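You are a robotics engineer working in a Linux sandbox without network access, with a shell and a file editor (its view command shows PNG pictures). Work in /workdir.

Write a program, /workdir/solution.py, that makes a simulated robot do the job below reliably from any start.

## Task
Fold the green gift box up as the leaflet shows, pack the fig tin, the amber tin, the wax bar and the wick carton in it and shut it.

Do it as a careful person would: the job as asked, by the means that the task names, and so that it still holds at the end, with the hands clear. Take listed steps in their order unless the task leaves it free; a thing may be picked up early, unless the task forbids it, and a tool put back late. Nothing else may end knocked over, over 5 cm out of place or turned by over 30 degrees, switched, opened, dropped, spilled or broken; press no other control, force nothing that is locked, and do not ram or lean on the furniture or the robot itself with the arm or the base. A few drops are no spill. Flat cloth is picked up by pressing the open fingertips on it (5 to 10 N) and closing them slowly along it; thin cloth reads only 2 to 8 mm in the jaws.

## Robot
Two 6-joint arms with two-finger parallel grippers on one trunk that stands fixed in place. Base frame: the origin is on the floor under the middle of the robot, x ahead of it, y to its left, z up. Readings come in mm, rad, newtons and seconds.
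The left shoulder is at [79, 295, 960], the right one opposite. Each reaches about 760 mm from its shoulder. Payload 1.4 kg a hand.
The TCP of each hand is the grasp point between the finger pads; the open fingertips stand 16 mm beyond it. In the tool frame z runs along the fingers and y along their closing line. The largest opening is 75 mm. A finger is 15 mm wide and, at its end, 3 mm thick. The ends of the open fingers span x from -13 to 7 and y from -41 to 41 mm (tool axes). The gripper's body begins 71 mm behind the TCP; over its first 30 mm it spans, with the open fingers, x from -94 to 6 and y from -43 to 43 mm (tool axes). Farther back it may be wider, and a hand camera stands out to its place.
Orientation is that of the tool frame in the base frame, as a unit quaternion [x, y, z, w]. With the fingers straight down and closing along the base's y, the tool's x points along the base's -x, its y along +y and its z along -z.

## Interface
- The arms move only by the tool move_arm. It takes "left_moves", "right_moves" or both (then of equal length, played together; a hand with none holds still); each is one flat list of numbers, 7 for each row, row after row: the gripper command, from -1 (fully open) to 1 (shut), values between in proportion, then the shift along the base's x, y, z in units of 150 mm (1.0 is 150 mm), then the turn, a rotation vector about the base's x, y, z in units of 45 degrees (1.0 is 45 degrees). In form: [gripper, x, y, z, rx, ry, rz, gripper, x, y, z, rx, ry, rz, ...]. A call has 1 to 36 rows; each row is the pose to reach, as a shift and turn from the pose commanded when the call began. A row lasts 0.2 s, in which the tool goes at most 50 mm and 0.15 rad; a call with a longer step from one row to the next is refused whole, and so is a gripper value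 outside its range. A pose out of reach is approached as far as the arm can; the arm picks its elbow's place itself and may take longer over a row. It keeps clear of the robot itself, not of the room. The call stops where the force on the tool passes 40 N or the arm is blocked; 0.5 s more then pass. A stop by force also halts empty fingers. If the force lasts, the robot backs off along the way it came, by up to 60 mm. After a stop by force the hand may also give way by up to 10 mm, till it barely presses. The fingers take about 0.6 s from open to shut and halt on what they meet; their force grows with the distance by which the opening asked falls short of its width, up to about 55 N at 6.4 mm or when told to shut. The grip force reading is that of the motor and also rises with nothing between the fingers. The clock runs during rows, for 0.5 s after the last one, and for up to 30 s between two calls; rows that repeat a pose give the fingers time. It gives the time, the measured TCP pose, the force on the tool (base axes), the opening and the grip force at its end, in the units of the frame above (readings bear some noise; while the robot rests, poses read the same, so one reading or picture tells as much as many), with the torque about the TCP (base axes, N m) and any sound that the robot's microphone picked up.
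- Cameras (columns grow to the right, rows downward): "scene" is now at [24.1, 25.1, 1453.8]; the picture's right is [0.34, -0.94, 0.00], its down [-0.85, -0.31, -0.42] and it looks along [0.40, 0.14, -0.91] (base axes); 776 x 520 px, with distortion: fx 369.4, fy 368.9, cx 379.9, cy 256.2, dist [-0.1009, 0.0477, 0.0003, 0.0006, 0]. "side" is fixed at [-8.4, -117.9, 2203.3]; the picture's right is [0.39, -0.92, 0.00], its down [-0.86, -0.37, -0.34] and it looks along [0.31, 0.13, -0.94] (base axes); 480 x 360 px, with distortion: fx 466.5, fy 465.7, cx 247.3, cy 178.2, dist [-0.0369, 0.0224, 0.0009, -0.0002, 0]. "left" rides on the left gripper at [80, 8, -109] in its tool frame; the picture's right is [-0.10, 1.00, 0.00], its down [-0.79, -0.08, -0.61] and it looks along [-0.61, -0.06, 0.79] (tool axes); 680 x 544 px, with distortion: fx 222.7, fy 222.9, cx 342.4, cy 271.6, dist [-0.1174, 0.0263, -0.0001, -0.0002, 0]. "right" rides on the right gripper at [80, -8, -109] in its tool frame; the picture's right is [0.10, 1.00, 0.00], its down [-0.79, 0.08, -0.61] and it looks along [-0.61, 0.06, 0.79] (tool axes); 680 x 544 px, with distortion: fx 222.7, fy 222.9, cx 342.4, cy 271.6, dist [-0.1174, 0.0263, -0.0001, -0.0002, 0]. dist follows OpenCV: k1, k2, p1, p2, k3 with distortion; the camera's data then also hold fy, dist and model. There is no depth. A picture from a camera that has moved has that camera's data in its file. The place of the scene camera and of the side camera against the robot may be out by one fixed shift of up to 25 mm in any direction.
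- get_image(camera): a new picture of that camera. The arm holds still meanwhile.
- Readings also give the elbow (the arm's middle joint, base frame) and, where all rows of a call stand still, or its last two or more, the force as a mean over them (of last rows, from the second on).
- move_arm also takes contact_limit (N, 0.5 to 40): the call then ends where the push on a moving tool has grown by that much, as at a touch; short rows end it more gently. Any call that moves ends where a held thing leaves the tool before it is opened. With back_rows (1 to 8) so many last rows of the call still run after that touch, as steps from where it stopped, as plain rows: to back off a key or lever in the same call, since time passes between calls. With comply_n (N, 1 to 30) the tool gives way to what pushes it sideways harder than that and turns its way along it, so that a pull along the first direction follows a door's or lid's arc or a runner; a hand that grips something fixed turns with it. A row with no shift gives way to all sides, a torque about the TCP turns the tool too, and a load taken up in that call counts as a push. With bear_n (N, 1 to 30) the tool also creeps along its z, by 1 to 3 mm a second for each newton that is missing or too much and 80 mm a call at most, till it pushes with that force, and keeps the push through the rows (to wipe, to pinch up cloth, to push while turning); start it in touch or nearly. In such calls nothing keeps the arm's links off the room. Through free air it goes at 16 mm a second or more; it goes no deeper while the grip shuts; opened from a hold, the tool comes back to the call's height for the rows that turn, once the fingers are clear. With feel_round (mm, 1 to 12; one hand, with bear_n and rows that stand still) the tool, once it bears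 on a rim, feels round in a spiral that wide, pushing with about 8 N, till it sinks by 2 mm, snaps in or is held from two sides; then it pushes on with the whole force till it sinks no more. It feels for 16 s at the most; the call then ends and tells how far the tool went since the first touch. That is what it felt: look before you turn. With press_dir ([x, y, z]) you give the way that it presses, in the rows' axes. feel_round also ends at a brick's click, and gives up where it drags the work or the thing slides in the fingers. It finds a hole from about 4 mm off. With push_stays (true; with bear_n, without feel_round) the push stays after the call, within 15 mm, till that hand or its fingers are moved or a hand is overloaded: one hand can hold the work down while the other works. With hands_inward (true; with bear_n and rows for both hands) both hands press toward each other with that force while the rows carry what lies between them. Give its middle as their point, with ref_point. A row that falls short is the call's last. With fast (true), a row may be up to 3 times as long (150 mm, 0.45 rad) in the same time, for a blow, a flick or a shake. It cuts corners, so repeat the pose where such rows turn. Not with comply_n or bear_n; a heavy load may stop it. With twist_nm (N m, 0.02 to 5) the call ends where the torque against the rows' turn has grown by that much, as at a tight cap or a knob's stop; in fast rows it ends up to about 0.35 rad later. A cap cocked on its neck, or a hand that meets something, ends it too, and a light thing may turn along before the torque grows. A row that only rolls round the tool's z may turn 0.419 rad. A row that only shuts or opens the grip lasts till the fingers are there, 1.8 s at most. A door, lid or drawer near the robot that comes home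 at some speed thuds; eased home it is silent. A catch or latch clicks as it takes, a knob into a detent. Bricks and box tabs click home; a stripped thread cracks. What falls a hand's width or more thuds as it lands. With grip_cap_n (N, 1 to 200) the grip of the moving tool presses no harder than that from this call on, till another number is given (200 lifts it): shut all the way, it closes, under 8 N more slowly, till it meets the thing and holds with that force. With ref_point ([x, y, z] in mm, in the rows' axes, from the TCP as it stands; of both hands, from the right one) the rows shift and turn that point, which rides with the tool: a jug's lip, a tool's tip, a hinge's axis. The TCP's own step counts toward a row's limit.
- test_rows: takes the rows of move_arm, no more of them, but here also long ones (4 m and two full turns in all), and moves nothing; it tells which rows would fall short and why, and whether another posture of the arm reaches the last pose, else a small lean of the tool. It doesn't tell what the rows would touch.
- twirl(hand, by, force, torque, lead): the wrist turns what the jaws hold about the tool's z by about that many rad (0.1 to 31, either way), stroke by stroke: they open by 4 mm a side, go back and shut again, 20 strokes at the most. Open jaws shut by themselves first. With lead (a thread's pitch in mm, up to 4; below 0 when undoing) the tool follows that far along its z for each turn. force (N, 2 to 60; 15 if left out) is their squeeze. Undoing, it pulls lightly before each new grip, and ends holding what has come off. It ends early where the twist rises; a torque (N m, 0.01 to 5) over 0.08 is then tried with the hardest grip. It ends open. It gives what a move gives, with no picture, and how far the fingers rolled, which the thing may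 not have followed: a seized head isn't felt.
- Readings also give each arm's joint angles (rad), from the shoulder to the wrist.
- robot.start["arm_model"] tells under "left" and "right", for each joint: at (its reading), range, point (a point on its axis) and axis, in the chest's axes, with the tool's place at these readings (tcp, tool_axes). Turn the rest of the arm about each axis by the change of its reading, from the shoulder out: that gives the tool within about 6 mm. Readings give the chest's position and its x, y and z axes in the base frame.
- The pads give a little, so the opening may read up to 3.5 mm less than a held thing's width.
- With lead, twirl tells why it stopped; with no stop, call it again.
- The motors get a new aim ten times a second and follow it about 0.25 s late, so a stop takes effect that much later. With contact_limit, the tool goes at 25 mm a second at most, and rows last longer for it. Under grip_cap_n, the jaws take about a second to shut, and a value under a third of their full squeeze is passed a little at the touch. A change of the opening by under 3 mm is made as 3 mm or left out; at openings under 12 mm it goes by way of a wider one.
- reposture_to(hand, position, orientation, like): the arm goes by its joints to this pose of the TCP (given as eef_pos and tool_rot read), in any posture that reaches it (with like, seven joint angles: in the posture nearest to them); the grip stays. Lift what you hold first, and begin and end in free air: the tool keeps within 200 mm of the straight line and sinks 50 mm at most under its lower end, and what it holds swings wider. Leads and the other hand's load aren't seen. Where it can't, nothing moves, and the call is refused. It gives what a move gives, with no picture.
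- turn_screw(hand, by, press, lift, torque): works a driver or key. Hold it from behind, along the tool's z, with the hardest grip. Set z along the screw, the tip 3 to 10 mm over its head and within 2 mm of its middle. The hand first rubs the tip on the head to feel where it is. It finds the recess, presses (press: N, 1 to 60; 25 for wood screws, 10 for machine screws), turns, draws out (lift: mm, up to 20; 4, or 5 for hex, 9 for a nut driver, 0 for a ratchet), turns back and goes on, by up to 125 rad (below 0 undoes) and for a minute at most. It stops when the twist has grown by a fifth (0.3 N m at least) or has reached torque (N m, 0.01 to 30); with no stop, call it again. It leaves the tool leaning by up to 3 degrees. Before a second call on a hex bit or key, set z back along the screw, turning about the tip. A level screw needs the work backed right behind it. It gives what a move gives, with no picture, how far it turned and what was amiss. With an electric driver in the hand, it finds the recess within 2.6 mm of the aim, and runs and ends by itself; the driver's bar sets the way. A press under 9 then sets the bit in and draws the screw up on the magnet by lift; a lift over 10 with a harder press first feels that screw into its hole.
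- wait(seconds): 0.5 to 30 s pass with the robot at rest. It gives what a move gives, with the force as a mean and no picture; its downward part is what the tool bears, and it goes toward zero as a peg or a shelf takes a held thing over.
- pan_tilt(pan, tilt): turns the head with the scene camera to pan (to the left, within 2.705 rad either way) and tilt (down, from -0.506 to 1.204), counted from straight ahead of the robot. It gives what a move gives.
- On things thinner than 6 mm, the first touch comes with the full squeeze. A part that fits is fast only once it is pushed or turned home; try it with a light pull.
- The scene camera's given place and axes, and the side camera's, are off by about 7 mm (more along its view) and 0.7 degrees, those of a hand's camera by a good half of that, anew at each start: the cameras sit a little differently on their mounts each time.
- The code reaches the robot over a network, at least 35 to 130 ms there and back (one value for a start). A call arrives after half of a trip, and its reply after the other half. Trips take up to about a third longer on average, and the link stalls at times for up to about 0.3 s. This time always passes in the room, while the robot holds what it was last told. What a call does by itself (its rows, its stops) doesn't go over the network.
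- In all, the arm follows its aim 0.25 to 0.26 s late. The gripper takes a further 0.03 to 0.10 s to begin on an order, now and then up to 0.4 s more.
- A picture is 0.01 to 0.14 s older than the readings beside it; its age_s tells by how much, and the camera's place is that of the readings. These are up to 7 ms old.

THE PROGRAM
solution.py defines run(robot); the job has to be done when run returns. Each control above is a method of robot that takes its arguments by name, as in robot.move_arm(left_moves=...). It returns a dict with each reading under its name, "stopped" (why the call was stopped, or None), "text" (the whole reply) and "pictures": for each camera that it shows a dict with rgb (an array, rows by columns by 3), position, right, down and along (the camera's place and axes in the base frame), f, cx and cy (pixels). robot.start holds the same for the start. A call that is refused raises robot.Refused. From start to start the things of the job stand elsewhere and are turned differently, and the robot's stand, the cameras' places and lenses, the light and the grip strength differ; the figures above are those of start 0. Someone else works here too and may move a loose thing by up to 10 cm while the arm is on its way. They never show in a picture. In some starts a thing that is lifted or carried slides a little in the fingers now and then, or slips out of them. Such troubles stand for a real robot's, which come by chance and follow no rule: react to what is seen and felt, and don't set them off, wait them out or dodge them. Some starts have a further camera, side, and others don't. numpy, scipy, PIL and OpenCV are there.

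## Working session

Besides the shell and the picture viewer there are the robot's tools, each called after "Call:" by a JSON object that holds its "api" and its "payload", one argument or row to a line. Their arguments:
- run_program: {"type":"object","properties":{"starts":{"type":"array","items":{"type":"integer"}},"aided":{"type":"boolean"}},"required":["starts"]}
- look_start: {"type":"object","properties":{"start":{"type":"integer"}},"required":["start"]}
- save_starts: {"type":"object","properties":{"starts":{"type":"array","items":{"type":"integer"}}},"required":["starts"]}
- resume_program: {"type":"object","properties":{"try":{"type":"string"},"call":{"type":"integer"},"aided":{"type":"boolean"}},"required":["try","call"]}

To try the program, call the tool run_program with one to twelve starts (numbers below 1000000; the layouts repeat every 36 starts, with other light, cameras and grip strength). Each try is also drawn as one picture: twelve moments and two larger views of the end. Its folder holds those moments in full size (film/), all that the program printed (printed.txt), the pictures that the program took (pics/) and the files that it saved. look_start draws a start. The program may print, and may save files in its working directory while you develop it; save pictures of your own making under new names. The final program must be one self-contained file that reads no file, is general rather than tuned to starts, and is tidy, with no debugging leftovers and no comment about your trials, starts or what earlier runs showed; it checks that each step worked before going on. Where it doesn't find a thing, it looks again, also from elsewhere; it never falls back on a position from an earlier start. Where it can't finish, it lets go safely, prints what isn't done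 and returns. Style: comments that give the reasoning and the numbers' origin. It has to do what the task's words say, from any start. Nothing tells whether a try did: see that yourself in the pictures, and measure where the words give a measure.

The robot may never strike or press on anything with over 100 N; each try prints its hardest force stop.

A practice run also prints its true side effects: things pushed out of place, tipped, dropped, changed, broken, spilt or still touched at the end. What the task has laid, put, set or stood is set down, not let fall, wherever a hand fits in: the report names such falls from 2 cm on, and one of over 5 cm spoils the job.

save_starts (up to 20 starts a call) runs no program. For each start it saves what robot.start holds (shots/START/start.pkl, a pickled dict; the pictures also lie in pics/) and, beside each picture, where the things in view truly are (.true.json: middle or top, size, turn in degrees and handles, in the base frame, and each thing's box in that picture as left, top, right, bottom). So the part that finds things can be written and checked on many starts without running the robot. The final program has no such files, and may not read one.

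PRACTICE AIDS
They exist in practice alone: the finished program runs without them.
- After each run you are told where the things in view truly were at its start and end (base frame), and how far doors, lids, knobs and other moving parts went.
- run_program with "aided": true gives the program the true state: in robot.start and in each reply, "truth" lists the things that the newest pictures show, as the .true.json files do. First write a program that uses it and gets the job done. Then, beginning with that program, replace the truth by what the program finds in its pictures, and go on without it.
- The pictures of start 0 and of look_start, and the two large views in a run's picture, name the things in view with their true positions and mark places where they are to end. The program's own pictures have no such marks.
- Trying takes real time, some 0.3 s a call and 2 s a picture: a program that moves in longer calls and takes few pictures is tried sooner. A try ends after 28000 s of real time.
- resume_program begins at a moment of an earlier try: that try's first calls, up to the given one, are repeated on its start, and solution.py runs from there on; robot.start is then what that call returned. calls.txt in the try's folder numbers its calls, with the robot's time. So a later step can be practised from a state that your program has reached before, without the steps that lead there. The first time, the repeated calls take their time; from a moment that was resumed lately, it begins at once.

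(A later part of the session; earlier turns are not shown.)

```bash
cd /workdir; cat new/f_steps.py
```

```text
def haul(rig):
    """Slides the box to its stand, held by a standing side; a wide turn takes several holds."""
    for _ in range(7):
        if rig.at_stand(12, 4):
            return

        def grasp(side, roll, nod, f, depth, angle=90, width=None, lift=0):
            x, y, yaw = rig.placed() + f * (rig.stand - rig.placed())
            tip, M = (WALL - depth) * ray(angle) + (0, HALF_V, lift), np.diag([1, SIDE[side], 1])
            R = rz(yaw) @ M @ rx(angle - 90) @ M @ rz(roll) @ ry(-nod) @ DOWN
            return (x, y, rig.box()[1][2]) + rz(yaw) @ M @ tip - R @ TIP, R, width, np.zeros(6)

        steps, options = np.linspace(0, 1, 13), []
        for name, side, roll, nod in product(HANDS, HANDS, (0, 180), (0, 15, 30)):
            angle = rig.folds[side + " side"]
            if angle > 60:
                margins = np.minimum.accumulate([min(margin(rig, name, *grasp(side, roll, nod, f, depth, a)[:2])
                                                     for depth in (28, -30) for a in {90, 90 if f else angle}) for f in steps])
                n = (margins > 0.7).sum()
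                options.append((n, min(margins[n - 1], 1.5) - nod / 30 + (side == "left"), name, (side, roll, nod), angle))
        n, _, name, how, angle = max(options)
        if n < 2:
            break
        hand, steps = Hand(rig, name), steps[:n]
        rig.park(OTHER[name])
        hand.go(*hand.rise(), grasp(*how, 0, -30, angle, 40))
        hand.look()
        hand.go(grasp(*how, 0, 28, angle), step=15)
        hand.grip(0)
        hand.go(grasp(*how, 0, 28, angle), rest=3)
        hand.go(*(grasp(*how, f, 28, lift=3) for f in steps), grasp(*how, steps[-1], 28), step=20, turn=0.08)
        rig.place(rig.placed() + steps[-1] * (rig.stand - rig.placed()))
        rig.unsure(5, 3)
        hand.grip(40)
        hand.go(grasp(*how, 0, 28), grasp(*how, 0, 28), grasp(*how, 0, -30), step=15)
        hand.look()
        hand.park()
    raise Unfinished("the box could not be moved to where the hands can work on it")


# ---------------------------------------------------------------- the goods

# Places in the box (u, v), in the order of packing, and the hand that packs each. They leave 18 mm to
# the sides for the fingers and the wings, and 11 mm to the front wall for the flap.
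SEATS = {"fig tin": (-26, -40, "right"), "amber tin": (31, -40, "right"), "wax bar": (3, 48.5, "left"), "wick carton": (3, 6.5, "left")}
GRIP_HEIGHT, PACK_NOD = 3, 20


def across(name):
    return np.ptp(GOODS[name][0][:, 1])


def in_hand(name, nod, scale=1.0):
    """The corners of a held thing in the tool frame."""
    return (scale * GOODS[name][0] + (0, 0, 9 - GRIP_HEIGHT)) @ ry(-nod) @ DOWN + TIP


def top_rim(name, pose):
    """Points round the top of a thing that lies at a pose."""
    top = GOODS[name][0][GOODS[name][0][:, 2] > 0]
    if len(top) == 4:
        top = np.vstack([np.linspace(top[i], top[j], 8) for i, j in ((0, 1), (1, 3), (3, 2), (2, 0))])
    return top * (1, 1, 2) @ rz(pose[2]).T + (*pose[:2], TABLE)


def over(rig, place, z, yaw, nod, width=None):
    """A waypoint with the fingertips z over a place of the table; the hand faces and leans toward yaw."""
    R = rz(yaw) @ ry(-nod) @ DOWN
    return np.array([*place[:2], rig.box()[1][2] + z]) - R @ TIP, R, width, np.zeros(6)


def seat(rig, name):
    """The pose of a thing in the box; its yaw is also the way that the hand faces as it puts it there."""
    (u, v, hand), (B, origin) = SEATS[name], rig.box()
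    return np.array([*(origin + B @ (u, v, 0))[:2], rig.placed()[2] + 180 * (hand == "right")])


def seat_moves(rig):
    for name, (*_, hand) in SEATS.items():
        pose = seat(rig, name)
        rig.move({hand: [over(rig, pose, z, pose[2], PACK_NOD) for z in (75, GRIP_HEIGHT)]})
        rig.park(hand)


def obstacles(rig, name):
    """Points on the standing card and on the other goods."""
    rims = rig.rims()
    return np.vstack([rims[rims[:, 2] > TABLE + 6], *(top_rim(other, pose) for other, pose in rig.goods.items() if other != name),
                      (0, 0, 0)])


def shortfall(points, others, gap):
    """How much higher points would have to be to clear all others that lie within a gap of them in plan."""
    return ((others[:, 2] + 6 - points[:, 2:]) * (cdist(points[:, :2], others[:, :2]) < gap)).max()


def grip_margin(rig, name, hand, place, yaw, nod, others):
    """How safely a hand can come down round a thing at a place."""
    p, R = over(rig, place, GRIP_HEIGHT, yaw, nod)[:2]
    fingers = np.array([(x, side * (across(name) / 2 + 13), z) for side in (-1, 1) for x, z in ((2, 16), (-8, 6), (-25, -15), (2, -15))])
    if shortfall(p + HULL @ R.T, others, 28) > 0 or shortfall(p + fingers @ R.T, others, 10) > 0:
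        return -1
    return min(1.5, margin(rig, hand, p, R), margin(rig, hand, p + 60 * Z, R))


def hidden(rig, name, hand, pose, yaw, nod):
    """The share of a thing that the card hides from the camera of a hand that stands over it."""
    (p, R, *_), (B, origin) = over(rig, pose, 55, yaw, nod), rig.box()
    return sight_lines(frames(rig.folds), (p + R @ EYE - origin) @ B, (top_rim(name, pose) - origin) @ B)[0].mean()


def grips(rig, name, hand, pose, nods):
    """The ways (margin, yaw, nod) to take a thing that lies at a pose, best first."""
    others, ways = obstacles(rig, name), []
    for yaw, nod in product(range(-180, 180, 20) if "tin" in name else (pose[2], pose[2] + 180), nods):
        value = grip_margin(rig, name, hand, pose, yaw, nod, others)
        if value > 0 and hidden(rig, name, hand, pose, yaw, nod) > 0.15:
            value = 0.05 + value / 100
        ways.append((value * (1 - abs(nod - PACK_NOD) / 150 - abs(wrap(yaw)) / 3000), yaw, nod))
    return sorted(ways, reverse=True)


def sight(rig, name, view, least=0.8):
    pose, goodness = locate_good(view, name, lambda place: inside_table(rig, place) > 0)
    if goodness > least:
        rig.goods[name] = pose
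    return goodness > least


def find_goods(rig, names):
    """Looks for things from ever more places, till each has been seen in full."""
    missing, views = set(names), []

    def search(camera):
        if missing:
            views.append(rig.over_table(camera))
            missing.difference_update([name for name in missing if sight(rig, name, views[-1])])

    for camera in ("scene", *HANDS):
        search(camera)
    if missing:
        unclamp(rig)
        rig.stand_back()
        for camera in ("scene", *HANDS):
            search(camera)
    for hand, (x, y, yaw) in product(HANDS, ((300, 260, -60), (300, 100, 0), (400, 260, -30), (330, 100, 70))):
        waypoint = over(rig, (x, SIDE[hand] * y), 190, SIDE[hand] * yaw, 0, 75)
        if missing and margin(rig, hand, *waypoint[:2]) > 0.5:
            rig.park(OTHER[hand])
            rig.move({hand: [waypoint]})
            search(hand)
    for name in missing:
        if not any(sight(rig, name, view, least) for least in (0.72, 0.6) for view in views):
            raise Unfinished(f"the {name} is not to be seen")


def holds(rig, name, hand):
    return abs(rig.opening(hand) - across(name) + 1) < 4


def fetch(rig, name, hand, yaw, nod):
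    """Takes hold of a thing after a last look from close by. Returns its yaw against the hand's."""
    before, arm = rig.goods[name], Hand(rig, hand)
    rig.park(OTHER[hand])
    arm.go(*arm.rise(), rig.within_reach(hand, over(rig, before, rig.ceiling(), yaw, nod, across(name) + 22)),
           over(rig, before, 55, yaw, nod), grip_cap_n=200)
    seen = sight(rig, name, rig.over_table(hand), 0.72) or hidden(rig, name, hand, before, yaw, nod) > 0.15
    if not seen or np.linalg.norm((rig.goods[name] - before)[:2]) > 25:
        raise Blocked(f"the {name} is not where it was")
    pose = rig.goods[name]
    yaw += 0 if "tin" in name else wrap(pose[2] - yaw, 180)
    arm.go(over(rig, pose, 32, yaw, nod), over(rig, pose, 12, yaw, nod), step=10, rest=0)
    arm.go(over(rig, pose, GRIP_HEIGHT, yaw, nod), step=2.5)
    arm.grip(0)
    # 12 N hold all four things and leave no dent in the wax or the carton.
    # Fingertips that bear on the table do not slide with so little, and are eased off it.
    for lift in (0, 3, 6):
        arm.go(over(rig, pose, GRIP_HEIGHT + lift, yaw, nod), rest=5, grip_cap_n=12)
        if rig.opening(hand) < across(name) + 3:
            break
    if not holds(rig, name, hand):
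        raise Blocked(f"the {name} is not between the fingers")
    rig.load = name, hand, np.array([*pose[:2], yaw]), nod
    return yaw


def carry(rig, name, hand, start, end, nod, lowest, detours=()):
    """Carries a held thing from one pose to over another, on the way that is the lowest."""
    others, options = obstacles(rig, name), []
    for detour in ([], *([d] for d in detours)):
        corners = [start, *([*d[:2], end[2]] for d in detour), end]
        way = [over(rig, pose, 0, pose[2], nod) for pose in corners]
        poses = [between(a[:2], b[:2], f) for a, b in zip(way, way[1:]) for f in np.linspace(0, 1, 15)]
        z = max(lowest, *(shortfall(p + np.vstack([HULL, in_hand(name, nod)]) @ R.T, others, 28) + 8 for p, R in poses))
        options.append((z + 5 * len(detour) + 200 * (min(margin(rig, hand, p + z * Z, R) for p, R, *_ in way[1:]) < 0.2), z, corners))
    _, z, corners = min(options, key=lambda option: option[0])
    rig.move({hand: [over(rig, start, min(z, 55), start[2], nod), *(rig.within_reach(hand, over(rig, pose, z, pose[2], nod)) for pose in corners)]},
             step=25, carrying=True)


def set_down(rig, name, hand, pose, nod, opening):
    arm = Hand(rig, hand)
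    arm.go(over(rig, pose, 30, pose[2], nod), over(rig, pose, 14, pose[2], nod), step=12, rest=0, carrying=True)
    arm.go(over(rig, pose, GRIP_HEIGHT, pose[2], nod), step=2.5, carrying=True)
    arm.grip(rig.opening(hand) + opening)
    rig.load = None
    arm.go(over(rig, pose, GRIP_HEIGHT + 1, pose[2], nod), rest=3, grip_cap_n=200)
    arm.go(over(rig, pose, 70, pose[2], nod), step=15)
    rig.goods[name] = pose


def clearance(name, pose, zone):
    return cdist(np.vstack([top_rim(name, pose)[:, :2], pose[:2]]), zone).min()


def plan_aside(rig, name, now, later):
    """The hand, its grip and the pose for a thing that has to leave a zone, and if it can also a later one."""
    hand, start, others = SEATS[name][2], rig.goods[name], obstacles(rig, name)
    ways = grips(rig, name, hand, start, (-30, -15, 0, 10, 20, 30, 38, 44, 48))
    spots = PLAN[::5, ::5, :2].reshape(-1, 2)
    spots = spots[inside_table(rig, spots) > 40]
    gaps = [cKDTree(zone).query(spots)[0] - across(name) / 2 for zone in (now, later, others[:, :2])]
    worth = np.minimum(gaps[0], 30) / 15 + np.minimum(gaps[1], 30) / 20 - np.linalg.norm(spots - start[:2], axis=1) / 1000
    best = -np.inf, None
    for k in np.argsort(-worth):
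        if worth[k] + 1.5 < best[0]:
            break
        if gaps[0][k] > 5 and gaps[2][k] > 28 and np.linalg.norm(spots[k] - SHOULDER[:2] * (1, -SIDE[hand])) < 650:
            for yaw in range(-135, 136, 30):
                pose = np.array([*spots[k], yaw])
                if grip_margin(rig, name, hand, pose, yaw, PACK_NOD, others) > 0.3:
                    spare = min(clearance(name, pose, now), 30) / 15 + min(clearance(name, pose, later), 30) / 20 \
                        - np.linalg.norm(pose[:2] - start[:2]) / 1000
                    for value, *grip in {way[2]: way for way in ways[::-1] if way[0] > 0}.values():
                        value = spare + 1.5 * min(1, value, *(grip_margin(rig, name, hand, pose, yaw, nod, others) for nod in {grip[1], PACK_NOD}))
                        best = max(best, (value, (hand, *grip, pose)), key=lambda option: option[0])
    if best[1] is None:
        raise Unfinished(f"there is no place to put the {name} out of the way")
    return best[1]


def put_aside(rig, name, now, later):
    hand, yaw, nod, pose = plan_aside(rig, name, now, later)
    yaw = fetch(rig, name, hand, yaw, nod)
    carry(rig, name, hand, [*rig.goods[name][:2], yaw], pose, nod, 25)
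    set_down(rig, name, hand, pose, nod, 16)


def in_box(rig, name):
    B, origin = rig.box()
    return (np.abs((top_rim(name, rig.goods[name]) - origin) @ B)[:, :2] < (HALF_U + 4, HALF_V + 4)).all()


def overhang(rig, name, hand, view):
    """How far the middle of a held thing lies ahead of the fingertips: it is looked for as if it still lay on the table."""
    (p, R, *_), (Rm, tm) = over(rig, (0, 0), GRIP_HEIGHT, 0, PACK_NOD), rig.mount[hand]
    view.R, view.t = R @ Rm, p + R @ tm - rig.x[BOX][2] * Z
    pose, goodness = locate_good(view, name, lambda place: np.hypot(*place) < 20)
    log("   overhang", pose, "%.2f" % goodness)
    return np.clip(pose[0], -7, 7) if goodness > 0.7 else 0


def pack_one(rig, name):
    hand, (B, origin) = SEATS[name][2], rig.box()
    value, yaw, nod = grips(rig, name, hand, rig.goods[name], [PACK_NOD])[0]
    if value < 0.1:
        return put_aside(rig, name, rig.rims()[:, :2], rig.rims()[:, :2])
    yaw = fetch(rig, name, hand, yaw, nod)
    carry(rig, name, hand, [*rig.goods[name][:2], yaw], seat(rig, name), nod, 70, [origin + B @ (u, v, 0) for u in (0, 60) for v in (-150, 150)])
    view = rig.picture(hand)
    rig.look(hand, view=view)
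    pose = seat(rig, name)
    set_down(rig, name, hand, pose - overhang(rig, name, hand, view) * heading(pose[2]), nod, 6)
    sight(rig, name, rig.over_table(hand))


# ---------------------------------------------------------------- the job

def let_go(rig):
    """Puts back what is carried, opens the fingers and takes both hands away."""
    if rig.load:
        (name, hand, pose, nod), rig.load = rig.load, None
        if holds(rig, name, hand):
            with suppress(Blocked):
                rig.move({hand: [*Hand(rig, hand).rise(), rig.within_reach(hand, over(rig, pose, rig.ceiling(), pose[2], nod))]}, step=25, carrying=True)
                set_down(rig, name, hand, pose, nod, 16)
    for hand in HANDS:
        if hand not in rig.parked:
            arm = Hand(rig, hand)
            arm.grip(75 if rig.opening(hand) > 4 else 30 * (rig.opening(hand) > 0.7))
            with suppress(Blocked):
                arm.go(arm.rise()[0], rest=3, grip_cap_n=200)
    for hand in HANDS:
        try:
            rig.park(hand)
        except Blocked:
            rig.jump(hand, (np.array([260, SIDE[hand] * 370, 1000]), DOWN))
            rig.parked.add(hand)
    rig.clamped = False


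def inspect(rig, guesses=({},)):
    """Measures the box with the hands away; if it is not where it was, it is searched on the whole table."""
    rig.park("right")
    if not rig.clamped:
        rig.park("left")
    rig.unsure(3, 2)
    loose = {fold: 6 for guess in guesses for fold in guess}
    try:
        if rig.look("scene", loose, guesses):
            return
    except Blocked:
        pass
    unclamp(rig)
    rig.stand_back()
    view = rig.over_table("scene")
    pose = locate_box(view, rig.folds, rig.placed())[0]
    rig.place((*pose[:2], wrap(pose[2] + 90) - 90))
    rig.unsure(8, 2)
    try:
        rig.look("scene", loose, guesses, view)
    except Blocked:
        raise Unfinished("the box is not in any state that is known")


def attempt(rig, what, step, check, tries=4):
    """Does a step till its check, which looks for itself, is content."""
    for count in range(tries):
        try:
            step(count)
        except Blocked as why:
            print(f"{what}: {why}")
            let_go(rig)
        if check():
            return
    raise Unfinished(f"could not {what}")


def fold_step(rig, fold, step, least):
    """A step that leaves a fold at an angle of at least so many degrees."""
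    parent, ears = PANELS[fold][0], [name for name in FOLDS if "ear" in name and PANELS[name][0] == fold]

    def check():
        # The step may also move the panel that this one hangs on; a side bends its ears back on the floor.
        rig.play[fold], moved = 2, {parent: rig.folds[parent]} if parent in rig.play else {}
        inspect(rig, [{**guess, **moved, **dict.fromkeys(ears, bent)} for guess in near(fold, 50, 50) for bent in ((-32, -18, -4) if ears else (0,))])
        return rig.folds[fold] > least

    attempt(rig, f"fold the {fold}", step, check)


def make_room(rig, now, later):
    """Puts aside the goods that lie in a zone of the table."""
    def away(name):
        return clearance(name, rig.goods[name], now) > 4

    def check(name):
        if not sight(rig, name, rig.over_table(SEATS[name][2])):
            find_goods(rig, [name])
        return away(name)

    for _ in GOODS:
        names = [name for name in GOODS if not away(name)]
        if names:
            name = max(names, key=lambda name: grips(rig, name, SEATS[name][2], rig.goods[name], (0, 20))[0][0])
            attempt(rig, f"put the {name} aside", lambda _: put_aside(rig, name, now, later), lambda: check(name), 6)


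def survey(rig):
    """Finds the blank, the table and the leaflet, and calibrates both arms on the blank."""
    for hand in HANDS:
        view, (p, R) = View(rig.robot.start["pictures"][hand]), rig.reading(hand)
        rig.mount[hand] = fit_mount(view, R.T @ view.R, (view.t - p) @ R)[:2]
    rig.stand_back()
    rig.read(rig.robot.pan_tilt(pan=0.0, tilt=1.05))
    view = rig.over_table("scene")
    pose = locate_box(view, {}, (400, 0))[0]
    rig.place((*pose[:2], wrap(pose[2] + 90) - 90))
    rig.unsure(20, 2)
    rig.P[BOX, BOX][2, 2] = 9
    rig.look("scene", view=view)

    def find_site():
        rig.leaflet = locate_leaflet(rig.over_table("scene", view), rig.placed())[0]
        # The leaflet stands on the table, if not with the whole of its foot.
        rig.table = locate_table(view, [rig.placed()[:2], rig.leaflet[:2], rig.leaflet[:2] + 330 * heading(rig.leaflet[2] + 90)[:2]])

    find_site()
    for name in HANDS:
        hand = Hand(rig, name, -rig.placed()[2])
        for place, R in (((0, 100, 130), lean(0, 0)), ((-100, 80, 60), lean(-70, 25, -100)),
                         ((60, 100, 70), lean(-90, 30, 30)), ((-20, 40, 50), lean(90, 15))):
            options = (hand.at(np.add(place, (dx, dy, 0)), R) for dx, dy in sorted(product(range(-160, 121, 40), (-80, -40, 0, 40, 80)), key=np.linalg.norm))
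            waypoint = next((option for option in options if margin(rig, name, *option[:2]) > 1), None)
            if waypoint:
                hand.go(waypoint)
                hand.look()
        hand.park()
    find_site()
    find_goods(rig, [name for name in GOODS if not sight(rig, name, view)])


def plan(rig):
    """Chooses who stands the first side up where the blank lies, and a stand for the box in each later
    stage. Returns that choice, the stands, and the zone of the table that each stage needs."""
    pose = rig.placed()

    def best(move, side, folds, *more):
        ways = sorted(product(HANDS, (0, 180), (0, 15, 30), *more), key=lambda how: (how[0] != side) + np.abs(how[2:]) @ (0.07, 0.01)[:len(how) - 2])
        found = -np.inf, None
        for rank, how in enumerate(ways):
            price = 0.4 * rank / len(ways)
            if 1 - price > found[0]:
                value = Rehearsal(pose, folds, lambda r: move(r, side, *how)).margin(rig, pose, found[0] + price) - price
                found = max(found, (value, how), key=lambda option: option[0])
        return found

    options = [(side, best(pry, side, {}), best(sweep, side, {side + " side": 10}, (0, -70, 70, -130, 160))) for side in HANDS]
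    side, (_, prying), (_, sweeping) = max(options, key=lambda option: min(option[1][0], option[2][0]))
    first = side, prying, sweeping
    rehearsal = Rehearsal(pose, {}, lambda r: side_moves(r, *first))
    stands, zones = {"first side": pose}, {"first side": rehearsal.footprint(pose)}
    rig.margins["first side"] = rehearsal.margin(rig, pose)

    def each(*moves):
        def do(r):
            for move, *how in moves:
                move(r, *how)
                r.parked = set(HANDS) - ({"left"} if r.clamped else set())
        return do

    # The lid needs 285 mm to swing round to the right, and the tins a strip beyond that.
    y = max(20, rig.table[1] + 365)
    second = OTHER[first[0]]
    sides = {side + " side": 90 for side in HANDS}
    ears = {fold: 90 for fold in FOLDS if "side" in fold or "ear" in fold}
    tray = {**ears, **dict.fromkeys(LOCKED, 90), "back wall": 32}
    stages = [("ears", {first[0] + " side": 90, first[0] + " front ear": -33, first[0] + " back ear": -33}, (385, y - 20, 0), each((side_moves, second), *((ear_moves, *how) for how in product(HANDS, (-1, 1))))),
              ("walls", ears, (380, y, -88), each((front_moves,), (back_moves,))),
              *((name, tray, (370, 0, yaw), each((bend_moves, name))) for name, (_, _, yaw, _) in LID_FOLDS.items()),
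              ("lid", {**tray, **dict.fromkeys(LID_FOLDS, 60)}, (370, 20, -88),
               each((flatten_moves, "left wing"), (flatten_moves, "right wing"), (seat_moves,), (shut_moves,)))]
    for name, folds, wish, moves in stages:
        rehearsal = Rehearsal((0, 0, wish[2]), folds, moves)
        before, pose = pose, choose_stand(rig, rehearsal, np.array(wish))
        flat = swept({**folds, "back wall": 0}, pose, pose) if name == "lid" else np.zeros((0, 2))
        stands[name], zones[name] = pose, np.vstack([rehearsal.footprint(pose), swept(folds, before, pose), flat])
        rig.margins[name] = rehearsal.margin(rig, pose)
    return first, stands, zones


def begin(rig, stage):
    """Clears the table for a stage."""
    rig.stand, zones = rig.stands[stage], list(rig.zones.values())[list(rig.zones).index(stage):]
    make_room(rig, zones[0], np.vstack(zones))


def stage_survey(rig):
    survey(rig)
    rig.margins = {}
    rig.first, rig.stands, rig.zones = plan(rig)


def stage_sides(rig):
    begin(rig, "first side")
    first, second = rig.first[0], OTHER[rig.first[0]]
    fold_step(rig, first + " side", lambda count: side_moves(rig, *rig.first), 78)
    begin(rig, "ears")
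    fold_step(rig, second + " side", lambda count: (haul(rig), side_moves(rig, second)), 78)


def stage_ears(rig):
    for side, (end, ear) in product(HANDS, ((-1, " front ear"), (1, " back ear"))):
        fold_step(rig, side + ear, lambda count: (haul(rig), ear_moves(rig, side, end)), 65)


def stage_turn(rig):
    begin(rig, "walls")
    attempt(rig, "turn the box", lambda count: haul(rig), lambda: rig.at_stand(12, 4))


def stage_front(rig):
    def check():
        inspect(rig, [dict(zip(LOCKED, angles)) for angles in ((90, 90, 90), *product((3, 25, 50), (3, 30, 55), (3, 30, 60)))])
        return rig.folds["front wall"] > 82 and "click" in rig.heard

    attempt(rig, "fold and lock the front wall", lambda count: (haul(rig), front_moves(rig)), check, 6)
    rig.folds.update(dict.fromkeys(LOCKED, 90))
    rig.play = {fold: sd for fold, sd in rig.play.items() if fold not in LOCKED}


def stage_back(rig):
    rig.play["lid"] = 2
    fold_step(rig, "back wall", lambda count: back_moves(rig), 15)
    rig.play["back wall"] = 4


def stage_bend(rig):
    for name in LID_FOLDS:
        begin(rig, name)
        fold_step(rig, name, lambda count: bend_moves(rig, name), 42)


def settle_box(rig):
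    if not rig.at_stand(20, 5):
        clamp(rig)
    unclamp(rig)


def stage_wings(rig):
    begin(rig, "lid")
    for name in ("left wing", "right wing"):
        attempt(rig, f"crease the {name}", lambda count: (settle_box(rig), flatten_moves(rig, name)), lambda: rig.folds[name] > 90)


def stage_pack(rig):
    def check(name):
        if not in_box(rig, name):
            inspect(rig)
            find_goods(rig, [name])
        return in_box(rig, name)

    for name in SEATS:
        attempt(rig, f"pack the {name}", lambda count: pack_one(rig, name), lambda: check(name), 8)


def stage_shut(rig):
    open_ = {fold: rig.folds[fold] for fold in ("back wall", "lid", *LID_FOLDS)}

    def check():
        inspect(rig, [{fold: 90 for fold in open_}, *({**open_, "back wall": wall, "lid": lid} for wall in (30, 50, 70) for lid in (0, 20, 40, 60))])
        return rig.folds["back wall"] + rig.folds["lid"] > 174

    inspect(rig)
    attempt(rig, "shut the lid", lambda count: shut_moves(rig), check, 3)


STAGES = [stage_survey, stage_sides, stage_ears, stage_turn, stage_front, stage_back, stage_bend, stage_wings, stage_pack, stage_shut]
```

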